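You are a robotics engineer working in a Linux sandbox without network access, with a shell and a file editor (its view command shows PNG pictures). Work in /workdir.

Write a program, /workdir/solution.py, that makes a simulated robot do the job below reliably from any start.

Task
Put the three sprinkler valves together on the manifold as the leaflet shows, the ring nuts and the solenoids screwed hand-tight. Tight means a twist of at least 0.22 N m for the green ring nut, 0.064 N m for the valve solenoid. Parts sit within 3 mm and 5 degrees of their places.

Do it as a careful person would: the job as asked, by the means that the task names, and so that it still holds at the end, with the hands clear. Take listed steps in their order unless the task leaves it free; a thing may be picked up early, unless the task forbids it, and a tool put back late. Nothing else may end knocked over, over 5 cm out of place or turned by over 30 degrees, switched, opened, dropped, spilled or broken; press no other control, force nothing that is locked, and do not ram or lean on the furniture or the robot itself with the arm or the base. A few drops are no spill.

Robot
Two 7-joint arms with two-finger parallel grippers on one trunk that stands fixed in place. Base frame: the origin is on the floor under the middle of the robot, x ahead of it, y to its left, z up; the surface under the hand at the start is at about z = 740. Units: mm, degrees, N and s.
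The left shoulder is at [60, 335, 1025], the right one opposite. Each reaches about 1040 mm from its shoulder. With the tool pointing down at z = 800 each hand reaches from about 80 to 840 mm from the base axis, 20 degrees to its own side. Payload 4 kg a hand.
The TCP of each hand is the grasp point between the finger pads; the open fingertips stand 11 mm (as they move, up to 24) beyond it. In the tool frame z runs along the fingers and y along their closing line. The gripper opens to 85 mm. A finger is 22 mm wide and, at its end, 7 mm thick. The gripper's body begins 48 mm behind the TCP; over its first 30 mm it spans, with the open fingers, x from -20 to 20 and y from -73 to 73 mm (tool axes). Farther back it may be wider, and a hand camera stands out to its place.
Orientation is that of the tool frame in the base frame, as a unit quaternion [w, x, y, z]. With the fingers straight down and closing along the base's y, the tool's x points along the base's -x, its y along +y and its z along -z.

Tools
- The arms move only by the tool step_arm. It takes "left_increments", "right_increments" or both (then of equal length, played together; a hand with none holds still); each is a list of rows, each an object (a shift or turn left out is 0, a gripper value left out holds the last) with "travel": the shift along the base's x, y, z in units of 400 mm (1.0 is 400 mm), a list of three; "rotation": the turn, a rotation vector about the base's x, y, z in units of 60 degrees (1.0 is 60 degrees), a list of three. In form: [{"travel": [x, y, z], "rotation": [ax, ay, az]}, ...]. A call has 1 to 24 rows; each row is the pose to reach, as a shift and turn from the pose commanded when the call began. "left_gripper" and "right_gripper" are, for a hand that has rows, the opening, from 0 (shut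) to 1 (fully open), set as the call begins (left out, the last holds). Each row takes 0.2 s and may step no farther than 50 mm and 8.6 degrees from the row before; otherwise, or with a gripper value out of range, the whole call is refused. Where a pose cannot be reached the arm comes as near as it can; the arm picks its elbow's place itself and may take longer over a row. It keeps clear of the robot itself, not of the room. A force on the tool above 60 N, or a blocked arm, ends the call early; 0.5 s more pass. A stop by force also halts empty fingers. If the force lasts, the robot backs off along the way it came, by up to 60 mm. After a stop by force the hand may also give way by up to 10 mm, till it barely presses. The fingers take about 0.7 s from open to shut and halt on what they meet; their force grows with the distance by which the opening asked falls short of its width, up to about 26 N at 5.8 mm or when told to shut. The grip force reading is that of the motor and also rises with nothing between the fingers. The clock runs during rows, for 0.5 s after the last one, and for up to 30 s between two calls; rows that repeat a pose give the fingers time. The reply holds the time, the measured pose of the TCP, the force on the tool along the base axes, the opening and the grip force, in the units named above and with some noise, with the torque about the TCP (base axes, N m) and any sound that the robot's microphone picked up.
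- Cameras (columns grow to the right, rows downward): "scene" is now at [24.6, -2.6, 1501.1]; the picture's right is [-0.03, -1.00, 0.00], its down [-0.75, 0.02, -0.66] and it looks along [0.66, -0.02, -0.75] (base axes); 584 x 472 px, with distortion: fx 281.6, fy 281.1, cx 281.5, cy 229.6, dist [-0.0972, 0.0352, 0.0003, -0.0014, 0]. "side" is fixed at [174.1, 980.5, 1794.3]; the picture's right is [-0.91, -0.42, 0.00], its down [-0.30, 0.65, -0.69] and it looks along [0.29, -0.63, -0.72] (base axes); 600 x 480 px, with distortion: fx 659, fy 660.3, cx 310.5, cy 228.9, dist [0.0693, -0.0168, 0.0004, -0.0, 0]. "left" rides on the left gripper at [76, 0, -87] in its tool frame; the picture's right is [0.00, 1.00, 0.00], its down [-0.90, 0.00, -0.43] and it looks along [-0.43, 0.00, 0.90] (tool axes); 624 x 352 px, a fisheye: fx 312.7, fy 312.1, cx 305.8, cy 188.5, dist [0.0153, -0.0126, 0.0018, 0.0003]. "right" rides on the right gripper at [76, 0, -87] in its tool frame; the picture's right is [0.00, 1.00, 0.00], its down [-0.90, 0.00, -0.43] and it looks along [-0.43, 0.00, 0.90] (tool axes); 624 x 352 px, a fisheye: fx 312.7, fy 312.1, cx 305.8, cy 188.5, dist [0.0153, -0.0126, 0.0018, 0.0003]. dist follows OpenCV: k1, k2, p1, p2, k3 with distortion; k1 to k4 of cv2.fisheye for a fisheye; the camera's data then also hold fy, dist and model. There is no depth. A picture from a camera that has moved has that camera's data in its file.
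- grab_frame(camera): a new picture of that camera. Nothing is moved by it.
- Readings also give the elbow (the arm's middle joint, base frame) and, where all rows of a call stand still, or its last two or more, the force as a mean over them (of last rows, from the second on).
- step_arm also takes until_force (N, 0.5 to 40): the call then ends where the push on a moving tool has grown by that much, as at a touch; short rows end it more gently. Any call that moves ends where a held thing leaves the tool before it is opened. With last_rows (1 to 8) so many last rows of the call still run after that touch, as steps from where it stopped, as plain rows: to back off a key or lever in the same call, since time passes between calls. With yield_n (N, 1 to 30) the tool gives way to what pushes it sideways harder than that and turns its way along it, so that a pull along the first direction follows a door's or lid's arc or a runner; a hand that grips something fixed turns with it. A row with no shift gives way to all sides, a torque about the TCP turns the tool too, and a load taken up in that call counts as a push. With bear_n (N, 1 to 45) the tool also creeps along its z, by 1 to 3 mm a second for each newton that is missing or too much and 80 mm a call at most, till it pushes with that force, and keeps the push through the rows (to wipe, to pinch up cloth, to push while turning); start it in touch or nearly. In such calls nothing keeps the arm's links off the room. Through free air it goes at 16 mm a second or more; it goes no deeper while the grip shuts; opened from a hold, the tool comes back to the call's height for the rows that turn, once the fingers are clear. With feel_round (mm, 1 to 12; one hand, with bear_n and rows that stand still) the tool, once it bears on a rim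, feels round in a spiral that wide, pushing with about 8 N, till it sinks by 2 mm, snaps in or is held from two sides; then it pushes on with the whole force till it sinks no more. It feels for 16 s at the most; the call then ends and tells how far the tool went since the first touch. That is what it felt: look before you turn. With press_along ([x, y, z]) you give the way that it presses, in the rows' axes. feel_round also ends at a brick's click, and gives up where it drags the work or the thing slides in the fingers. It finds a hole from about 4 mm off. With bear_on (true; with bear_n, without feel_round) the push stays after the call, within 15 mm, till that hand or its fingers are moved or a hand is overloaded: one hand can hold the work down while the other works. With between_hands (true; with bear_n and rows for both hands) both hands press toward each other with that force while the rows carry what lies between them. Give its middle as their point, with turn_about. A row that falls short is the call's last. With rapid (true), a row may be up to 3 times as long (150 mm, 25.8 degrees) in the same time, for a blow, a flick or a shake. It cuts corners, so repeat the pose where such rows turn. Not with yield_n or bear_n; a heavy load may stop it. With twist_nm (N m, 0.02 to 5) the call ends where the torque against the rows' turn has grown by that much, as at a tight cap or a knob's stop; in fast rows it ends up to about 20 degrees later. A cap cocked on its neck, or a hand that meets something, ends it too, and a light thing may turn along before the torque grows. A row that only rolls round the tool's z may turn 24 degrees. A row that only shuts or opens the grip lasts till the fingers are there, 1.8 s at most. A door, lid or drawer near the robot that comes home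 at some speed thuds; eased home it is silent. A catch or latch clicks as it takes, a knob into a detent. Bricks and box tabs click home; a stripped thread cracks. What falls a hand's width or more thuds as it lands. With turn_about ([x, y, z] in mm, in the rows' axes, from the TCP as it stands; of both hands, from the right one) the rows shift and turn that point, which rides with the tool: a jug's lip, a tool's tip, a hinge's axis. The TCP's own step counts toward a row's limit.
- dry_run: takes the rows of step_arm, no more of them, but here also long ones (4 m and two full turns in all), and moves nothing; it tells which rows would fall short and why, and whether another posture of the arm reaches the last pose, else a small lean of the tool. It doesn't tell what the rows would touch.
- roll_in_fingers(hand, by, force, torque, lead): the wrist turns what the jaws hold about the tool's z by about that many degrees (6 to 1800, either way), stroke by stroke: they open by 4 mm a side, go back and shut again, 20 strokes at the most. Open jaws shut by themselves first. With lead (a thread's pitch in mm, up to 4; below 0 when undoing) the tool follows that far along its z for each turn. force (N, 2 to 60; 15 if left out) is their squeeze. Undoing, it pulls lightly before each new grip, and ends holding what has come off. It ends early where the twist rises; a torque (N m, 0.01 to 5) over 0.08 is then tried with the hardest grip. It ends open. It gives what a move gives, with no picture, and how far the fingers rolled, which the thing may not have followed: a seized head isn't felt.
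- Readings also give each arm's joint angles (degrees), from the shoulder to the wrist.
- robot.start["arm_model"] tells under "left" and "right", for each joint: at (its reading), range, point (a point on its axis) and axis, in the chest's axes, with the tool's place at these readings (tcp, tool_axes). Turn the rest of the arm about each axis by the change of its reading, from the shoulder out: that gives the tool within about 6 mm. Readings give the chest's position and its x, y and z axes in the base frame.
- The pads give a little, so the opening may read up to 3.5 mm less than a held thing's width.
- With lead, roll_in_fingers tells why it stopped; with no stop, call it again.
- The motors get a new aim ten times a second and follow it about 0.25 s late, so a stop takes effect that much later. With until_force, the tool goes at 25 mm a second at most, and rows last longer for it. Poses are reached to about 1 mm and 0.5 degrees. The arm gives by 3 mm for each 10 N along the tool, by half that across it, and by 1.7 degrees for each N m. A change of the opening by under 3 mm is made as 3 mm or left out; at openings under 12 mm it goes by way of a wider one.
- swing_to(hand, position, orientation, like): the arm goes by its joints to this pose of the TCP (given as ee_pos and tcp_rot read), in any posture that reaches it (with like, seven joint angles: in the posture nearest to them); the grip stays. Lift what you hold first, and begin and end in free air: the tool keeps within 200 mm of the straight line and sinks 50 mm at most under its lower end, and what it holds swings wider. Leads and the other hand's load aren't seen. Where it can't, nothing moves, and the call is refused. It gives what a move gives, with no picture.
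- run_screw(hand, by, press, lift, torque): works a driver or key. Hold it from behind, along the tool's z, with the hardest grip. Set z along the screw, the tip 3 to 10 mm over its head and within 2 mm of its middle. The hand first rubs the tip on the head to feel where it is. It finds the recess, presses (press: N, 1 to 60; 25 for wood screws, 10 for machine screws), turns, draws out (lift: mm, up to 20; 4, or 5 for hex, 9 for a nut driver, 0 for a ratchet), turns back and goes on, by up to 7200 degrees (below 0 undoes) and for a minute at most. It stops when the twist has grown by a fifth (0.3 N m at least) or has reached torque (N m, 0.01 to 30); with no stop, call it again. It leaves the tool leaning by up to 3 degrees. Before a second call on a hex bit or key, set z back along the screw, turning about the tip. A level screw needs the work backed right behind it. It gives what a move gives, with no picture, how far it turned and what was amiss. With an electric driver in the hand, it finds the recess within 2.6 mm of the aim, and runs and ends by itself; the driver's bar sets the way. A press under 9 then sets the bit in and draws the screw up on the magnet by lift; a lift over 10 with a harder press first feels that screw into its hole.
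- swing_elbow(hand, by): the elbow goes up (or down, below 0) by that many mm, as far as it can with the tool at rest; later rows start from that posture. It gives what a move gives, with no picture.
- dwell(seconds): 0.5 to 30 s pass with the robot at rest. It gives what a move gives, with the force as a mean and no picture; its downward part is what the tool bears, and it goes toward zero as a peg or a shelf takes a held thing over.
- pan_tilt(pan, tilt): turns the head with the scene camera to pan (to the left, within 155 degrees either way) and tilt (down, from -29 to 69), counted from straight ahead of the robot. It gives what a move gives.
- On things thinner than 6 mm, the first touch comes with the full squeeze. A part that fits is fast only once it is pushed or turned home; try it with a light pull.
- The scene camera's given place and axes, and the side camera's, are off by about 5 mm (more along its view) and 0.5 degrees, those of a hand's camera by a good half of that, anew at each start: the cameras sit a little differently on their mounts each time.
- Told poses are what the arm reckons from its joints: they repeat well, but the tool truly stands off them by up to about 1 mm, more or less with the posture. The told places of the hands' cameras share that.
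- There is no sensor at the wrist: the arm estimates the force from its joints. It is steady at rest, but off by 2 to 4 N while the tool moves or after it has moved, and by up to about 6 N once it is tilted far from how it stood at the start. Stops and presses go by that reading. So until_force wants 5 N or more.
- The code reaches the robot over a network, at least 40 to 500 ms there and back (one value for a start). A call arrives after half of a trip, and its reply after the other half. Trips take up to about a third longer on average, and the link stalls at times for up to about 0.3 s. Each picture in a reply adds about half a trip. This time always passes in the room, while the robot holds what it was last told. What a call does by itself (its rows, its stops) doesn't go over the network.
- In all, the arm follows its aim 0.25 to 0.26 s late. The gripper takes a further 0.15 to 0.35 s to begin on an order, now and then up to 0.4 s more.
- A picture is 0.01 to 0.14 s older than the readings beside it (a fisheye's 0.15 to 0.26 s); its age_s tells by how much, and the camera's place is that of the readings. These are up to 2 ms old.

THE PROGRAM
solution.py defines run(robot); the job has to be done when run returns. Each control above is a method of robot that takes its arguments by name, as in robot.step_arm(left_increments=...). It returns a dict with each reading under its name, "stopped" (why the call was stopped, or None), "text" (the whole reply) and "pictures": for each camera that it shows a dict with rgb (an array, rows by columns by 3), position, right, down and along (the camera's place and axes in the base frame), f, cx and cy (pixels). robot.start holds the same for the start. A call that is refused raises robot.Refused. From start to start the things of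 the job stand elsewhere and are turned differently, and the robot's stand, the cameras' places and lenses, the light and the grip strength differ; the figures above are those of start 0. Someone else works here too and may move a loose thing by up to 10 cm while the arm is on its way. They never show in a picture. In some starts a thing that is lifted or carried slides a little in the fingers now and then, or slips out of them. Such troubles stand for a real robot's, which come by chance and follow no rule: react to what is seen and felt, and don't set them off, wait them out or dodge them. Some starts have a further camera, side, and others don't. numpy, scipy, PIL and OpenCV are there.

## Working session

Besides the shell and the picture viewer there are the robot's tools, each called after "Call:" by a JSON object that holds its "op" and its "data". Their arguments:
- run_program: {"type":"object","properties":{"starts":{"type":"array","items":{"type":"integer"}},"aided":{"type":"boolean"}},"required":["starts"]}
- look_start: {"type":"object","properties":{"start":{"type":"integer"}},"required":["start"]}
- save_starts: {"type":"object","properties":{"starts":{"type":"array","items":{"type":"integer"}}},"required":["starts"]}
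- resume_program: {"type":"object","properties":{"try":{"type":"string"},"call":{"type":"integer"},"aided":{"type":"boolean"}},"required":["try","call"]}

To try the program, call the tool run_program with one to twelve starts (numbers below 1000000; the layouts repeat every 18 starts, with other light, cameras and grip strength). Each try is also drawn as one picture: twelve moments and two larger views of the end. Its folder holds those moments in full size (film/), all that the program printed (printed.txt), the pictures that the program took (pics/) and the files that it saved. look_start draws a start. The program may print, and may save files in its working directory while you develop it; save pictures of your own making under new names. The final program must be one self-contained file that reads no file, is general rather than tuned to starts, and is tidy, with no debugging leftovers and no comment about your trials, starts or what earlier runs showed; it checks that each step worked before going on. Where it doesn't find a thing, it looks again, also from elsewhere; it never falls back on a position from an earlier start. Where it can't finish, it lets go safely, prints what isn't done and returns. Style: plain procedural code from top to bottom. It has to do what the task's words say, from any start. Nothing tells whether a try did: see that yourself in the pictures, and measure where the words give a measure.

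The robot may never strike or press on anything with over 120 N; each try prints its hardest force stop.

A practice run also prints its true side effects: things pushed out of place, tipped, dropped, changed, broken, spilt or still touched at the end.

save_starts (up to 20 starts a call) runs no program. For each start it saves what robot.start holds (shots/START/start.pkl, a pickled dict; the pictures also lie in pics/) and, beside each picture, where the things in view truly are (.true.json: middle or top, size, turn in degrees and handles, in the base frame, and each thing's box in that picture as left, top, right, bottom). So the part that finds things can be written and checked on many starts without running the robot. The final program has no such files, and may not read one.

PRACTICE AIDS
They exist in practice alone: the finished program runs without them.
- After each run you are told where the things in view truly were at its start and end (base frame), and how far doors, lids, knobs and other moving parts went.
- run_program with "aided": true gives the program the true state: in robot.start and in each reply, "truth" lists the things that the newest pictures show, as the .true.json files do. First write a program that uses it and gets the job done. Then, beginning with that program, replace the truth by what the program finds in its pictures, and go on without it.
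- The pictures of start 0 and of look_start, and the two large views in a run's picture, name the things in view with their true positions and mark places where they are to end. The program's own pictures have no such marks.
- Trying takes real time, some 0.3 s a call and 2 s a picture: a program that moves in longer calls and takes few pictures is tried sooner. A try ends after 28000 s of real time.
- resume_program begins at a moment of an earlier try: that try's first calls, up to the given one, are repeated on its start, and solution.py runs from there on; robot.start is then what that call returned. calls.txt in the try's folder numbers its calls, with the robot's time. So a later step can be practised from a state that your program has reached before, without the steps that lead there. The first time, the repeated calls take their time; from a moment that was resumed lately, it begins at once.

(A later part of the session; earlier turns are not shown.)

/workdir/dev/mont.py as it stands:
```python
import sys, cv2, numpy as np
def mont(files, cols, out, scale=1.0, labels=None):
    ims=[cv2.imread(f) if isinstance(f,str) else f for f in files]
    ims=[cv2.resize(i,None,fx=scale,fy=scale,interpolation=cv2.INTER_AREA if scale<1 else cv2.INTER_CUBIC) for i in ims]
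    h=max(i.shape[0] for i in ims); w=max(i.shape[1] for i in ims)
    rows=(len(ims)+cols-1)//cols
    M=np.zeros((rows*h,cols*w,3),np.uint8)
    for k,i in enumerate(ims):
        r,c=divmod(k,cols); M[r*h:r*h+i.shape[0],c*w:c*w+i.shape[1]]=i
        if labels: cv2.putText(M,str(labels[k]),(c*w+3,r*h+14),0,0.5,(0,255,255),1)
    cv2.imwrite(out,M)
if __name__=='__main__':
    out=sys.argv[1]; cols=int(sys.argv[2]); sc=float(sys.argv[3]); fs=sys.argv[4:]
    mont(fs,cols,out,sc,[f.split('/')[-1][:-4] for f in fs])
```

View /workdir/dev/m1.png

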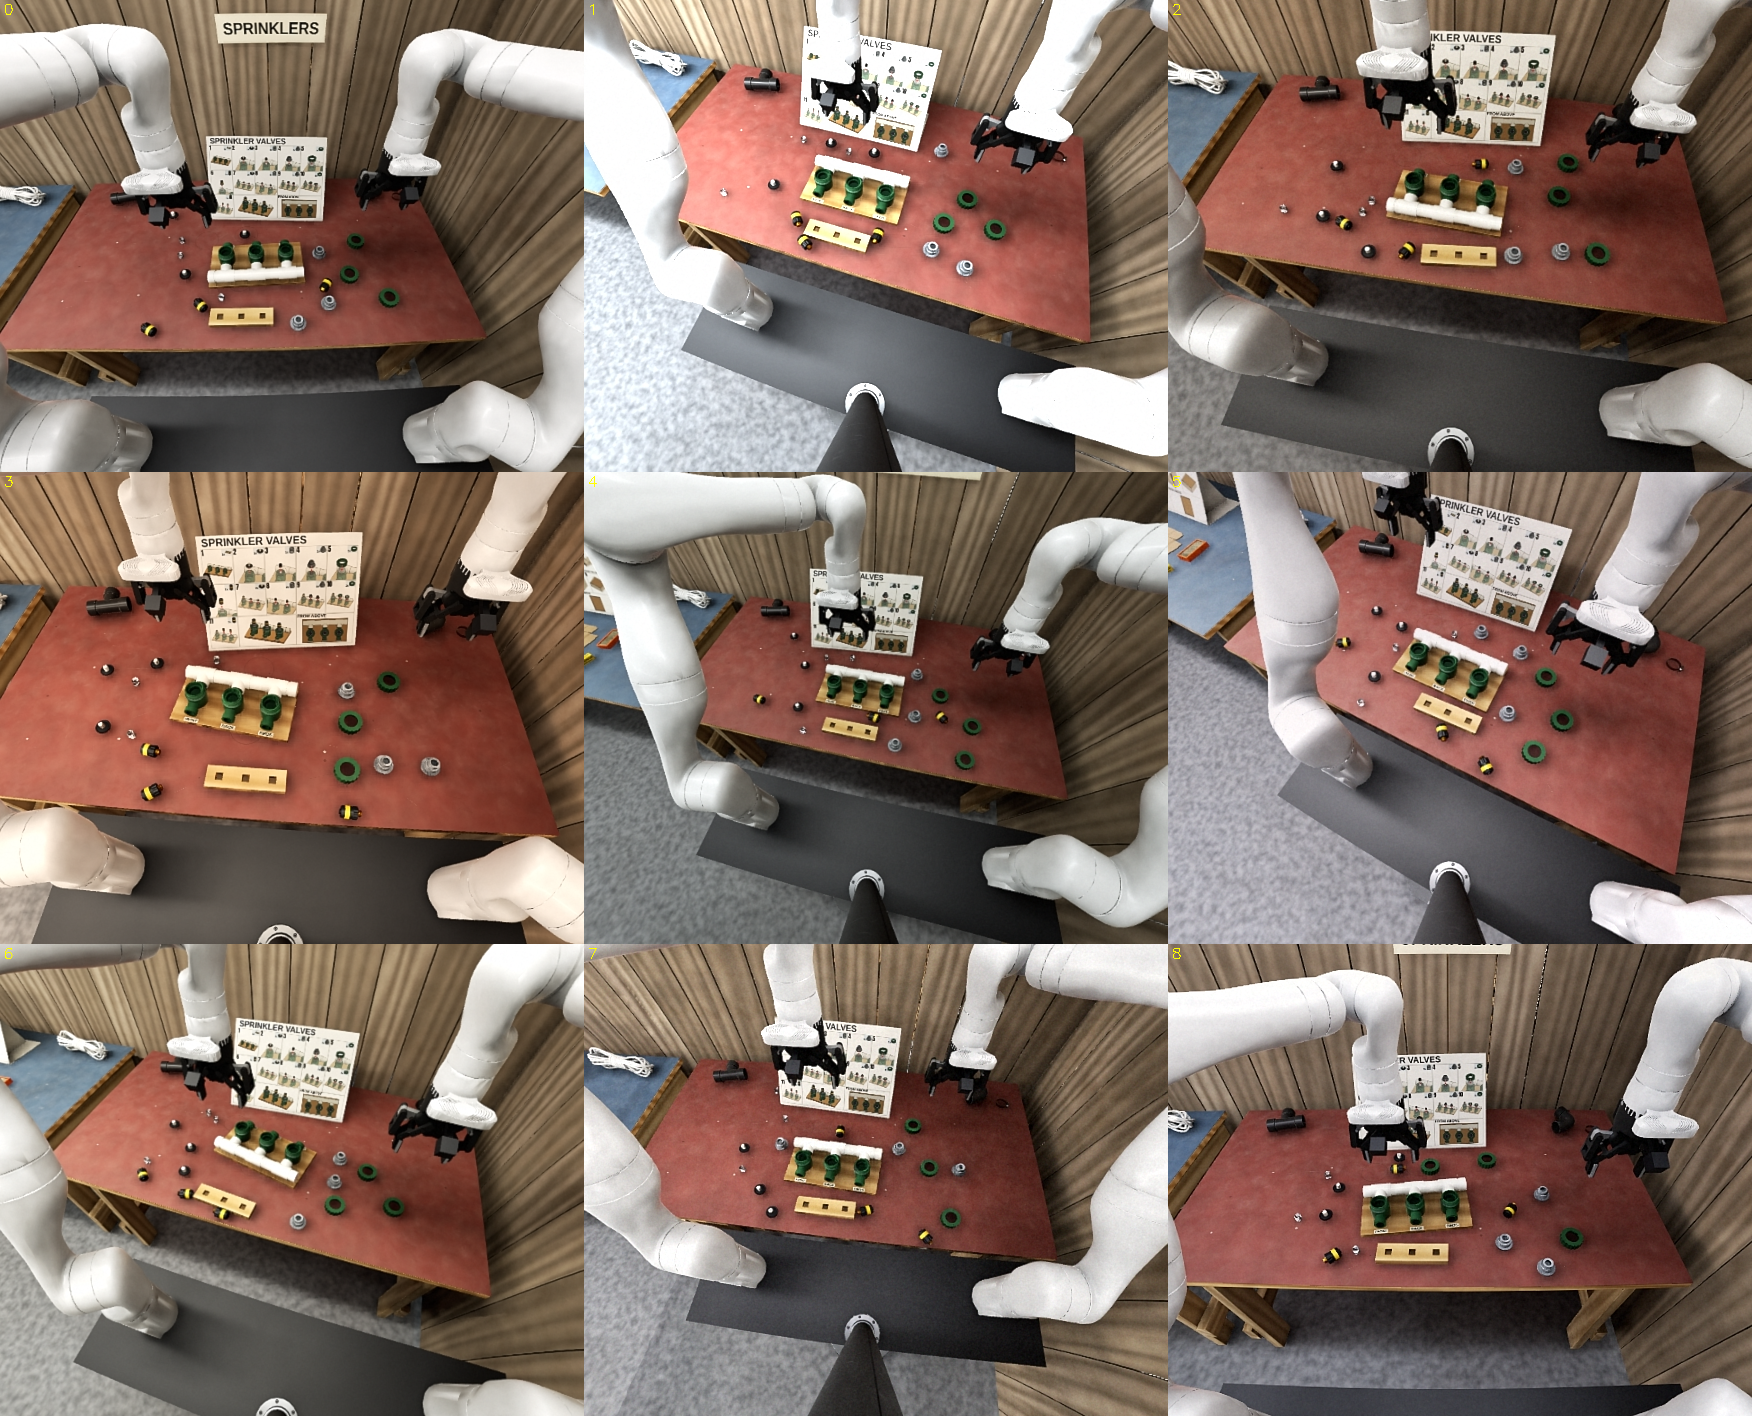

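View /workdir/dev/m2.png

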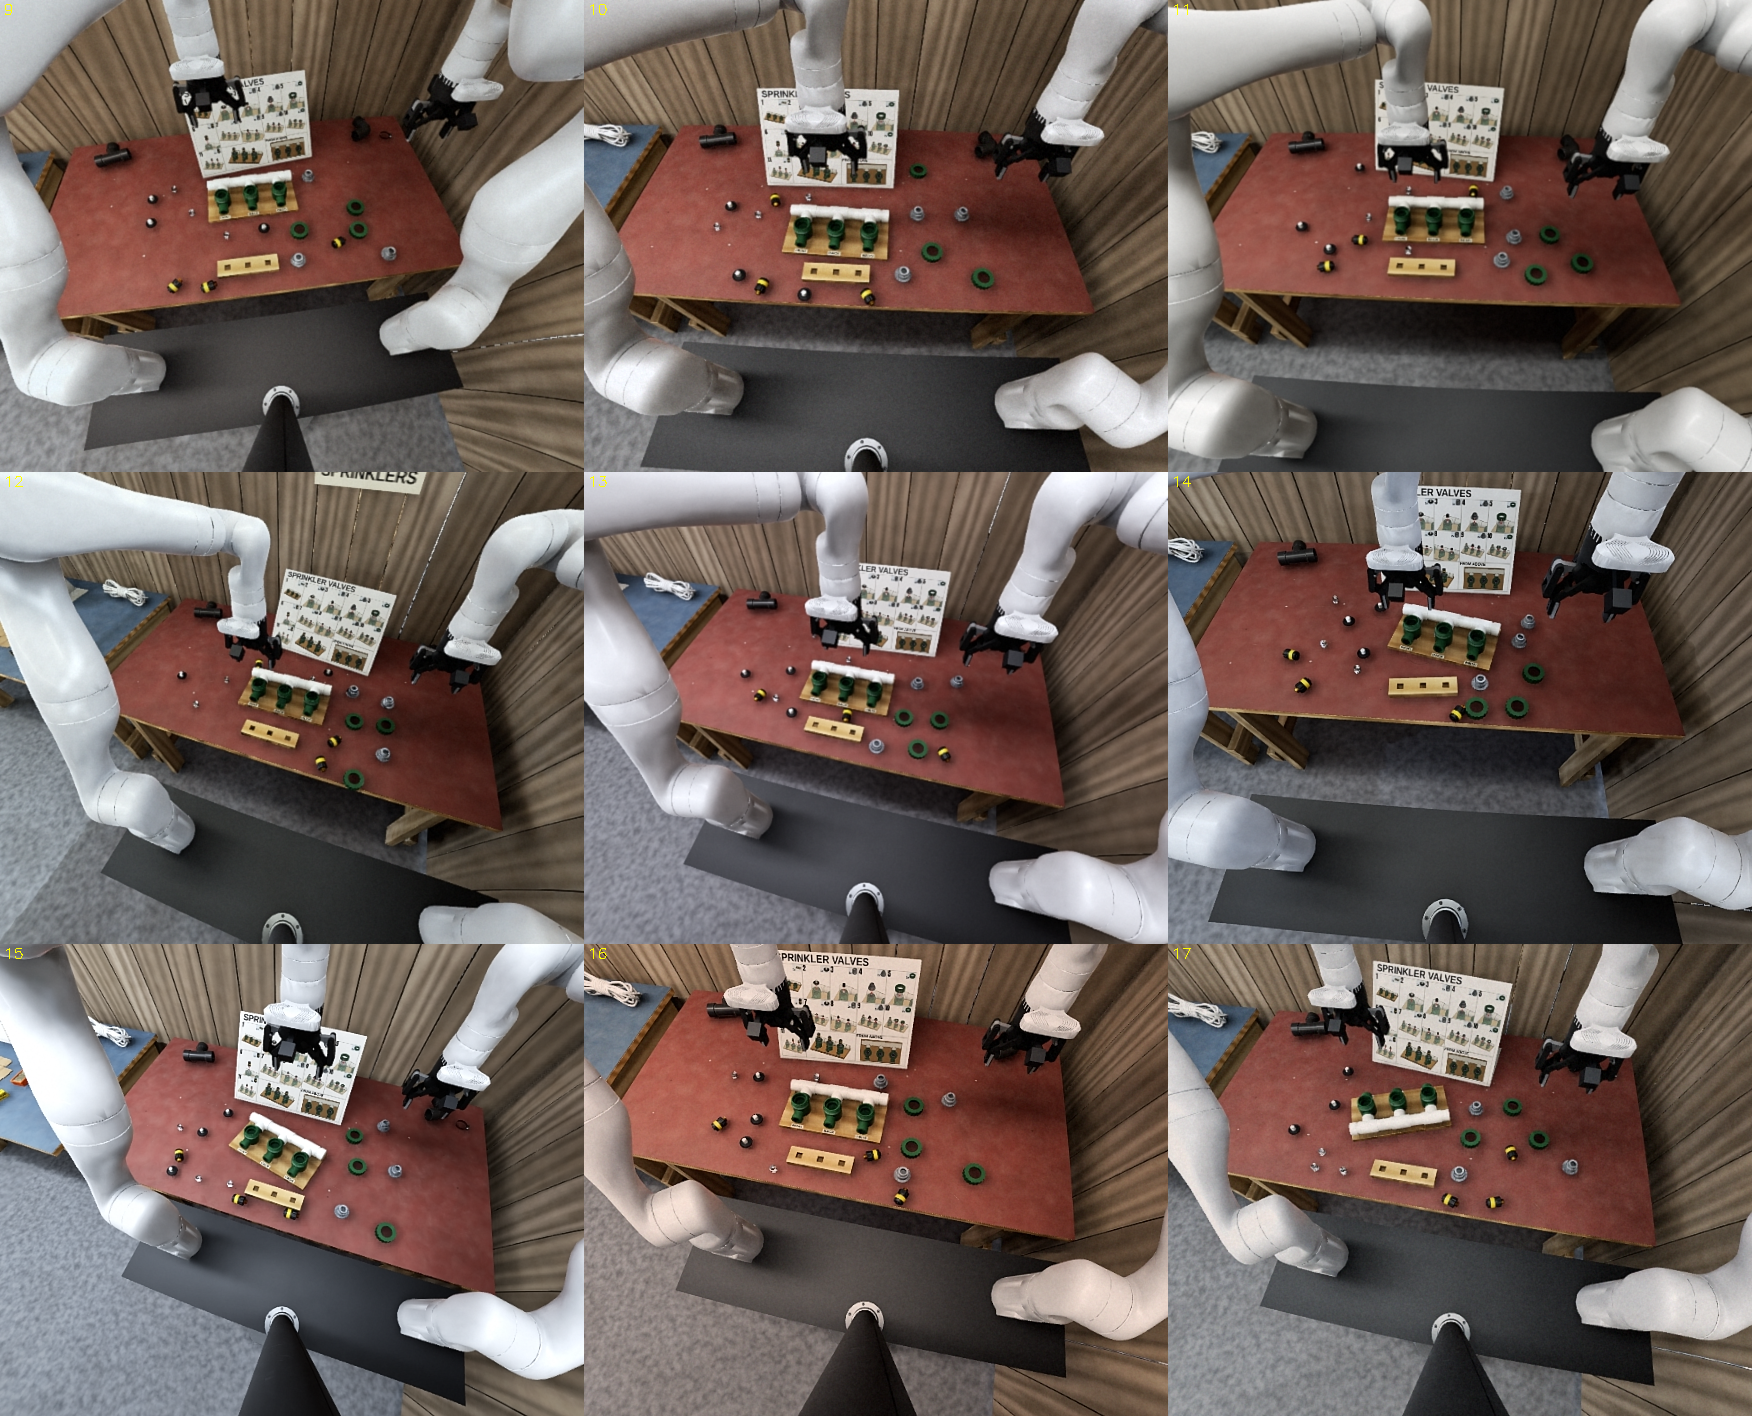

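```bash
cd /workdir; cat > dev/cam.py <<'E'
import numpy as np, cv2, json
def load(png):
    c=json.load(open(png[:-4]+'.json'))
    for k in ('position','right','down','along','dist'): c[k]=np.array(c[k],float)
    c['rgb']=cv2.imread(png)[:,:,::-1].copy()
    return c
def axes(c):
    return np.array([c['right'],c['down'],c['along']],float)
def project(c,P):
    P=np.asarray(P,float); q=(P-c['position'])@axes(c).T
    d=c['dist']
    if c['model']=='fisheye':
        r=np.hypot(q[...,0],q[...,1])+1e-12; t=np.arctan2(r,q[...,2]); t2=t*t
        s=t*(1+t2*(d[0]+t2*(d[1]+t2*(d[2]+t2*d[3]))))/r
        x,y=q[...,0]*s,q[...,1]*s
    else:
        a,b=q[...,0]/q[...,2],q[...,1]/q[...,2]; r2=a*a+b*b
        k=1+r2*(d[0]+r2*(d[1]+r2*d[4]))
        x=a*k+2*d[2]*a*b+d[3]*(r2+2*a*a); y=b*k+d[2]*(r2+2*b*b)+2*d[3]*a*b
    return np.stack([c['f']*x+c['cx'],c['fy']*y+c['cy']],-1)
def ray(c,uv):
    uv=np.asarray(uv,float).reshape(-1,1,2)
    K=np.array([[c['f'],0,c['cx']],[0,c['fy'],c['cy']],[0,0,1]])
    if c['model']=='fisheye': n=cv2.fisheye.undistortPoints(uv,K,np.array(c['dist'][:4]))
    else: n=cv2.undistortPoints(uv,K,np.array(c['dist']))
    n=n.reshape(-1,2); v=np.c_[n,np.ones(len(n))]@axes(c)
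    return v/np.linalg.norm(v,axis=1,keepdims=True)
def onplane(c,uv,z):
    v=ray(c,uv); return c['position']+v*((z-c['position'][2])/v[:,2:3])
def tri(obs):
    A=np.zeros((3,3)); b=np.zeros(3)
    for c,uv in obs:
        v=ray(c,uv)[0]; M=np.eye(3)-np.outer(v,v); A+=M; b+=M@c['position']
    return np.linalg.solve(A,b)
def ortho(c,centre,half,res,z,yaw=0):
    n=int(2*half/res); g=(np.arange(n)-(n-1)/2)*res
    U,V=np.meshgrid(g,g)
    P=np.stack([centre[0]-V,centre[1]-U,np.full_like(U,z)],-1)
    uv=project(c,P).astype(np.float32)
    return cv2.remap(c['rgb'],uv[...,0],uv[...,1],cv2.INTER_CUBIC)
E
python3 - <<'E'
import sys; sys.path.insert(0,'dev')
from cam import *
a=load('shots/0/pics/000_scene.png'); b=load('shots/0/pics/000_side.png')
for p,q in [((206,137),(116,149)),((327,138),(234,43)),((323,220),(296,152)),((208,220),(189,265))]:
    print(tri([(a,p),(b,q)]).round())
print(onplane(a,[(0,352),(487,337),(82,184),(417,184),(210,309),(273,309),(209,324),(273,324)],740).round())
E
```

```text
[924. 234. 985.]
[ 903. -191.  987.]
[ 746. -182.  730.]
[784. 254. 722.]
[[ 274.  757.  740.]
 [ 273. -590.  740.]
 [ 992.  848.  740.]
 [ 939. -619.  740.]
 [ 392.  194.  740.]
 [ 388.   10.  740.]
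 [ 347.  191.  740.]
 [ 342.   11.  740.]]
```

```bash
cd /workdir; cat > dev/xlib.py <<'E'
import numpy as np, cv2, pickle
from scipy.spatial.transform import Rotation as Rot
S={}
def note(r):
    S['r']=r; return r
def pose(h):
    r=S['r']; q=r[h+'_tcp_rot']
    return np.array(r[h+'_ee_pos'],float), Rot.from_quat([q[1],q[2],q[3],q[0]])
DOWN=Rot.from_matrix(np.diag([-1.,1,-1]))
def down(yaw=0,tilt=0):
    return Rot.from_euler('z',yaw,degrees=True)*Rot.from_euler('y',-tilt,degrees=True)*DOWN
def move(robot,h,p=None,R=None,grip=None,step=45,turn=8,hold=0,**kw):
    while True:
        p0,R0=pose(h)
        d=np.zeros(3) if p is None else np.asarray(p,float)-p0
        w=np.zeros(3) if R is None else np.degrees((R*R0.inv()).as_rotvec())
        n=max(1,int(np.ceil(max(np.linalg.norm(d)/step,np.linalg.norm(w)/turn))))
        m=min(n,24-hold)
        rows=[{'travel':list(d*k/n/400),'rotation':list(w*k/n/60)} for k in range(1,m+1)]
        rows+=[rows[-1]]*hold
        a={h+'_increments':rows}
        if grip is not None: a[h+'_gripper']=grip
        r=note(robot.step_arm(**a,**kw))
        if r['stopped'] or m==n: return r
def show(tag,h):
    r=S['r']
    print(tag,'t',r['clock'],r[h+'_ee_pos'],r[h+'_tcp_rot'],'F',r[h+'_wrist_force'],'T',r[h+'_ft_torque'],'w',r[h+'_grip_width'],'gf',r[h+'_finger_force'],'stop',r['stopped'],flush=True)
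def snap(robot,cam):
    r=robot.grab_frame(camera=cam)
    return r
CAM=np.array([76,0,-87.])
E
cat > dev/e1.py <<'E'
def run(robot):
    note(robot.start)
    h='left'
    move(robot,'right',[400,-400,1072])
    c=np.array([838,25,868.]); n=np.array([-0.86,0,0.51]); up=np.array([0.51,0,0.86]); lf=np.array([0,1.,0])
    R=down(0,34)
    r=move(robot,h,c+n*300-R.apply(CAM),R,grip=1)
    print(r.keys()); print(r['text']); print(r['pictures'].keys())
    r=snap(robot,h); print(r.keys()); print(r['text'])
    for v in (115,30,-50):
        for u in (120,0,-120):
            move(robot,h,c+n*175+up*v+lf*u-R.apply(CAM),R,hold=2)
            show('leaf',h)
            snap(robot,h)
    move(robot,h,[450,150,1000],down())
    for p in [(551+10,62,860),(514,290,790),(590,322,790),(404,223,800),(367,100,800)]:
        move(robot,h,[p[0],p[1],900],down()); move(robot,h,p,down(),hold=2); show('look',h); snap(robot,h)
        move(robot,h,[p[0],p[1],900],down())
    move(robot,h,[450,300,1000],down())
    h='right'
    for p in [(403,-154,800),(413,-340,790)]:
        move(robot,h,[p[0],p[1],900],down()); move(robot,h,p,down(),hold=2); show('look',h); snap(robot,h)
        move(robot,h,[p[0],p[1],900],down())
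E
cat dev/xlib.py dev/e1.py > solution.py
```

```text
(no output)
```

Call:
{"op": "run_program", "data": {"starts": [0], "aided": true}}

```text
start 0: the program ran to its end; ended at 77 s after 51 calls; force stops 0; side effects: none; picture: runs/003_start0/film.png
truly, at the start (base frame, mm): sprinkler manifold middle [551.0, 62.0, 773.0], turned 92.0 degrees; valve diaphragm middle [514.0, 290.0, 753.0], turned -30.0 degrees; valve spring middle [590.0, 322.0, 749.0], turned -148.0 degrees; valve bonnet middle [345.0, -60.0, 756.0], turned -176.0 degrees; valve diaphragm middle [781.0, 388.0, 753.0], turned 146.0 degrees; valve spring middle [430.0, 165.0, 749.0], turned 166.0 degrees; valve bonnet middle [403.0, -154.0, 756.0], turned -100.0 degrees; valve diaphragm middle [678.0, 109.0, 753.0], turned -14.0 degrees; valve spring middle [656.0, 330.0, 749.0], turned 119.0 degrees; valve bonnet middle [587.0, -146.0, 756.0], turned 110.0 degrees; green ring nut middle [500.0, -233.0, 749.0], turned 78.0 degrees; valve solenoid middle [461.0, -151.0, 754.0], turned -124.0 degrees; green ring nut middle [413.0, -340.0, 749.0], turned 122.0 degrees; valve solenoid middle [404.0, 223.0, 754.0], turned -44.0 degrees; green ring nut middle [636.0, -281.0, 749.0], turned -90.0 degrees; valve solenoid middle [330.0, 359.0, 754.0], turned -30.0 degrees
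truly, at the end (base frame, mm): sprinkler manifold middle [551.0, 62.0, 773.0], turned 92.0 degrees; valve diaphragm middle [514.0, 290.0, 753.0], turned -30.0 degrees; valve spring middle [590.0, 322.0, 749.0], turned -148.0 degrees; valve bonnet middle [345.0, -60.0, 756.0], turned -176.0 degrees; valve diaphragm middle [781.0, 388.0, 753.0], turned 146.0 degrees; valve spring middle [430.0, 165.0, 749.0], turned 166.0 degrees; valve bonnet middle [403.0, -154.0, 756.0], turned -100.0 degrees; valve diaphragm middle [678.0, 109.0, 753.0], turned -14.0 degrees; valve spring middle [656.0, 330.0, 749.0], turned 119.0 degrees; valve bonnet middle [587.0, -146.0, 756.0], turned 110.0 degrees; green ring nut middle [500.0, -233.0, 749.0], turned 78.0 degrees; valve solenoid middle [461.0, -151.0, 754.0], turned -124.0 degrees; green ring nut middle [413.0, -340.0, 749.0], turned 122.0 degrees; valve solenoid middle [404.0, 223.0, 754.0], turned -44.0 degrees; green ring nut middle [636.0, -281.0, 749.0], turned -90.0 degrees; valve solenoid middle [330.0, 359.0, 754.0], turned -30.0 degrees
]
right_ft_torque: [0.15, 0.01, 0.07]
right_grip_width: 85.2
right_finger_force: 0.2
right_joint angles: [-72.1, 22.3, -83.5, 94.7, 22.4, 83.0, 166.3]
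right_elbow: [97.1, -480.1, 1415.8]
left joints allow a turn about the tool's z of: [60.0, -360.0]
chest position: [-0.1, 0.0, 1024.8]
chest axes: [[1.0, 0.0, 0.0], [0.0, 1.0, 0.0], [0.0, 0.0, 1.0]]
head pan, tilt: [-1.9, 48.6]
dict_keys([])
dict_keys(['stopped', 'text', 'taken', 'truth', 'pictures'])
taken
leaf t 6.9 [858.2, 145.7, 1026.7] [0.293, 0.001, 0.956, 0.001] F [-2.1, 0.1, 2.2] T [-0.03, 0.05, -0.03] w 85.2 gf 0.0 stop None
leaf t 9.4 [856.5, 32.6, 1025.0] [0.295, 0.0, 0.956, -0.001] F [-1.3, 0.2, -0.3] T [-0.15, -0.04, -0.21] w 85.2 gf 0.0 stop None
leaf t 11.7 [854.3, 23.5, 1024.9] [0.297, 0.0, 0.955, -0.003] F [-0.9, -1.1, -0.1] T [-0.02, 0.03, -0.15] w 85.2 gf 0.0 stop None
leaf t 14.8 [814.6, 144.8, 953.9] [0.295, 0.0, 0.956, -0.002] F [-2.8, 0.5, 0.6] T [-0.07, -0.02, -0.28] w 85.2 gf 0.0 stop None
leaf t 17.2 [815.2, 24.6, 953.8] [0.293, 0.0, 0.956, 0.002] F [-1.0, -0.2, 1.8] T [0.0, 0.22, -0.08] w 85.2 gf 0.2 stop None
leaf t 19.7 [812.6, -83.6, 952.3] [0.292, -0.001, 0.957, -0.003] F [-2.2, 1.7, 0.9] T [-0.36, -0.07, -0.13] w 85.2 gf 0.0 stop None
leaf t 23.5 [773.8, 144.6, 885.0] [0.294, 0.001, 0.956, 0.001] F [-1.5, 0.9, 2.7] T [-0.13, 0.14, -0.21] w 85.2 gf 0.0 stop None
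leaf t 25.9 [773.4, 24.4, 884.0] [0.292, 0.0, 0.956, 0.001] F [-0.7, -0.1, 1.1] T [-0.11, 0.19, -0.02] w 85.2 gf 0.1 stop None
leaf t 28.4 [773.8, -94.9, 885.2] [0.292, 0.001, 0.957, 0.0] F [-2.3, 0.4, 0.5] T [-0.09, -0.07, -0.1] w 85.2 gf 0.0 stop None
look t 36.5 [561.6, 61.9, 859.7] [0.0, 0.0, 1.0, 0.001] F [-2.2, 0.7, 2.7] T [-0.02, -0.17, 0.06] w 85.2 gf 0.0 stop None
look t 42.3 [513.9, 289.6, 789.7] [-0.003, -0.001, 1.0, 0.001] F [0.7, 1.8, 1.8] T [-0.27, 0.28, 0.13] w 85.2 gf 0.1 stop None
look t 47.8 [589.5, 321.1, 789.6] [0.003, 0.003, 1.0, 0.001] F [-0.5, 0.3, 2.1] T [0.12, -0.11, -0.15] w 85.2 gf 0.1 stop None
look t 54.0 [403.7, 222.8, 800.2] [0.0, 0.003, 1.0, 0.002] F [-1.4, 0.9, 2.1] T [-0.1, -0.1, 0.07] w 85.2 gf 0.0 stop None
look t 59.5 [366.9, 100.3, 799.9] [-0.001, 0.002, 1.0, -0.001] F [-0.8, 1.8, 2.4] T [-0.15, -0.08, -0.11] w 85.2 gf 0.0 stop None
look t 68.6 [402.9, -153.6, 800.1] [-0.001, 0.0, 1.0, 0.0] F [1.1, -0.7, -1.1] T [0.17, 0.19, 0.05] w 85.2 gf 0.0 stop None
look t 74.7 [413.8, -339.2, 790.4] [-0.001, 0.0, 1.0, -0.001] F [-0.9, -1.4, -0.7] T [0.11, -0.15, -0.06] w 85.2 gf 0.1 stop None
```

```bash
cd /workdir; ls runs/003_start0 runs/003_start0/pics; head -30 runs/003_start0/printed.txt; head -8 runs/003_start0/calls.txt | cut -c1-300; python3 dev/mont.py dev/m1.png 3 1.0 $(ls runs/003_start0/pics/*left.png | sed -n 2,13p)
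```

```text
runs/003_start0:
calls.txt
film
film.png
pics
printed.txt
solution.py

runs/003_start0/pics:
000_left.json
000_left.png
000_right.json
000_right.png
000_scene.json
000_scene.png
000_side.json
000_side.png
003_left.json
003_left.png
006_left.json
006_left.png
008_left.json
008_left.png
010_left.json
010_left.png
013_left.json
013_left.png
016_left.json
016_left.png
018_left.json
018_left.png
021_left.json
021_left.png
023_left.json
023_left.png
025_left.json
025_left.png
031_left.json
031_left.png
036_left.json
036_left.png
041_left.json
041_left.png
046_left.json
046_left.png
051_left.json
051_left.png
057_right.json
057_right.png
062_right.json
062_right.png
dict_keys(['stopped', 'text', 'clock', 'left_ee_pos', 'left_tcp_rot', 'left_wrist_force', 'left_ft_torque', 'left_grip_width', 'left_finger_force', 'left_joint angles', 'left_elbow', 'right_ee_pos', 'right_tcp_rot', 'right_wrist_force', 'right_ft_torque', 'right_grip_width', 'right_finger_force', 'right_joint angles', 'right_elbow', "left joints allow a turn about the tool's z of", 'chest position', 'chest axes', 'head pan, tilt', 'truth', 'pictures'])
clock: 4.0
left_ee_pos: [691.5, 24.4, 991.6]
left_tcp_rot: [0.292, 0.0, 0.957, 0.001]
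left_wrist_force: [-1.2, 0.8, 2.0]
left_ft_torque: [-0.09, 0.17, -0.24]
left_grip_width: 85.2
left_finger_force: 0.0
left_joint angles: [24.4, 39.0, -17.3, 72.3, 41.7, 48.0, 122.1]
left_elbow: [302.0, 226.0, 1352.8]
right_ee_pos: [399.8, -399.8, 1071.7]
right_tcp_rot: [0.002, 0.0, 1.0, 0.0]
right_wrist_force: [0.0, -1.2, -0.7]
right_ft_torque: [0.15, 0.01, 0.07]
right_grip_width: 85.2
right_finger_force: 0.2
right_joint angles: [-72.1, 22.3, -83.5, 94.7, 22.4, 83.0, 166.3]
right_elbow: [97.1, -480.1, 1415.8]
left joints allow a turn about the tool's z of: [60.0, -360.0]
chest position: [-0.1, 0.0, 1024.8]
chest axes: [[1.0, 0.0, 0.0], [0.0, 1.0, 0.0], [0.0, 0.0, 1.0]]
head pan, tilt: [-1.9, 48.6]
dict_keys([])
dict_keys(['stopped', 'text', 'taken', 'truth', 'pictures'])
taken
leaf t 6.9 [858.2, 145.7, 1026.7] [0.293, 0.001, 0.956, 0.001] F [-2.1, 0.1, 2.2] T [-0.03, 0.05, -0.03] w 85.2 gf 0.0 stop None
leaf t 9.4 [856.5, 32.6, 1025.0] [0.295, 0.0, 0.956, -0.001] F [-1.3, 0.2, -0.3] T [-0.15, -0.04, -0.21] w 85.2 gf 0.0 stop None
leaf t 11.7 [854.3, 23.5, 1024.9] [0.297, 0.0, 0.955, -0.003] F [-0.9, -1.1, -0.1] T [-0.02, 0.03, -0.15] w 85.2 gf 0.0 stop None
leaf t 14.8 [814.6, 144.8, 953.9] [0.295, 0.0, 0.956, -0.002] F [-2.8, 0.5, 0.6] T [-0.07, -0.02, -0.28] w 85.2 gf 0.0 stop None
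leaf t 17.2 [815.2, 24.6, 953.8] [0.293, 0.0, 0.956, 0.002] F [-1.0, -0.2, 1.8] T [0.0, 0.22, -0.08] w 85.2 gf 0.2 stop None
1 1.6 s step_arm
2 4.0 s step_arm
3 4.4 s grab_frame
4 6.9 s step_arm
5 7.3 s grab_frame
6 9.4 s step_arm
7 9.9 s grab_frame
8 11.7 s step_arm
```

View /workdir/dev/m1.png

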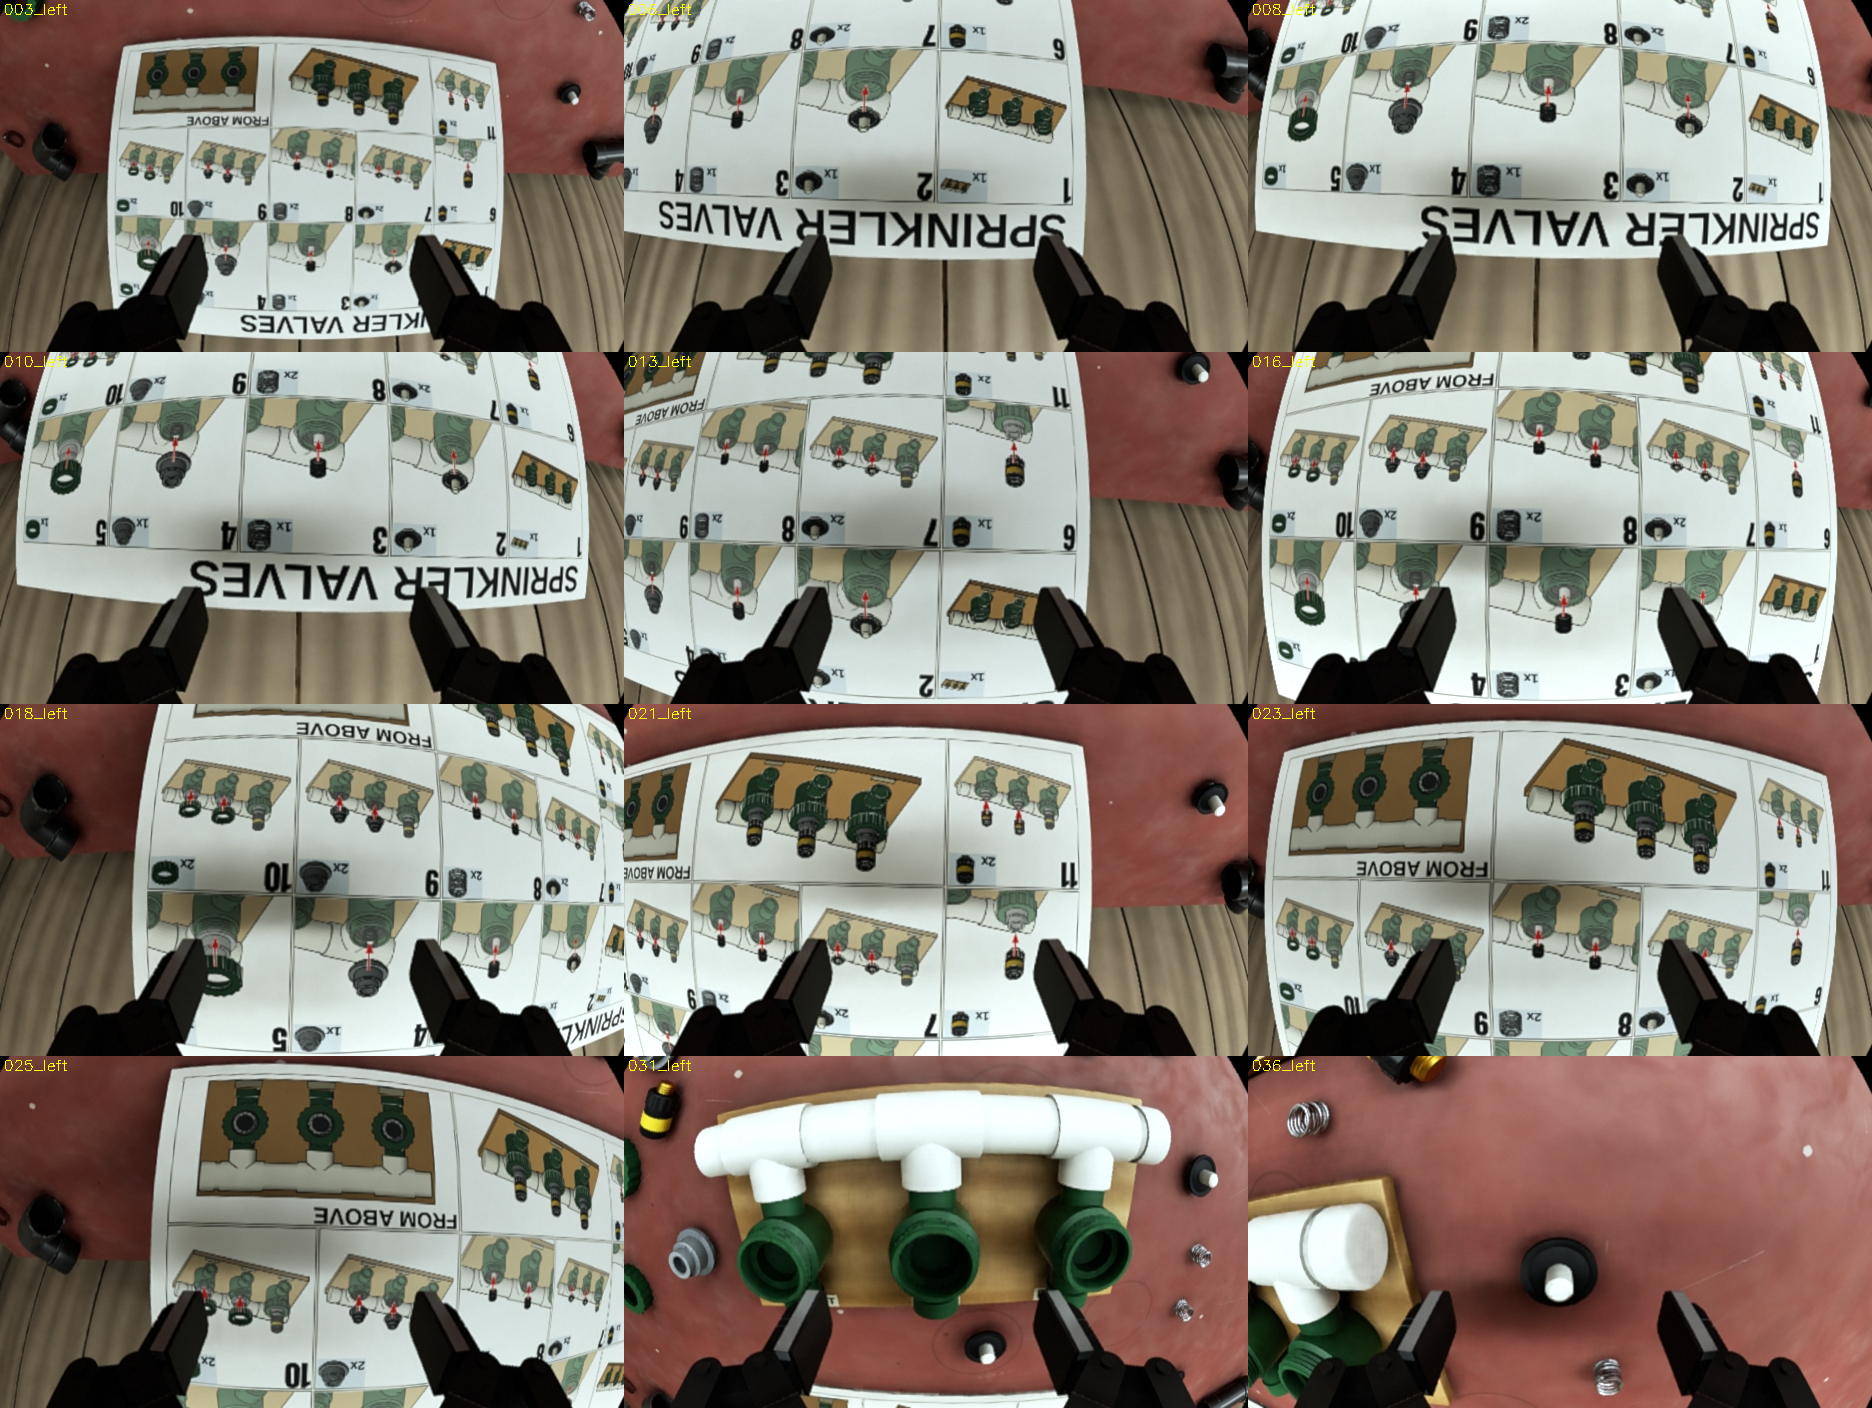

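```bash
cd /workdir; python3 - <<'E'
import sys; sys.path.insert(0,'dev')
from mont import mont
import cv2
R='runs/003_start0/pics/'
def crop(n,x0,y0,x1,y1,s=3,rot=True):
    i=cv2.imread(R+n+'.png')[y0:y1,x0:x1]
    i=cv2.resize(i,None,fx=s,fy=s,interpolation=cv2.INTER_CUBIC)
    return i[::-1,::-1].copy() if rot else i
mont([crop('006_left',20,40,460,205),crop('013_left',60,30,500,200),crop('021_left',60,20,500,190)],1,'dev/m1.png')
mont([R+n+'.png' for n in ('041_left','046_left','051_left','057_right','062_right','031_left')],2,'dev/m2.png',1.5)
E
```

```text
(no output)
```

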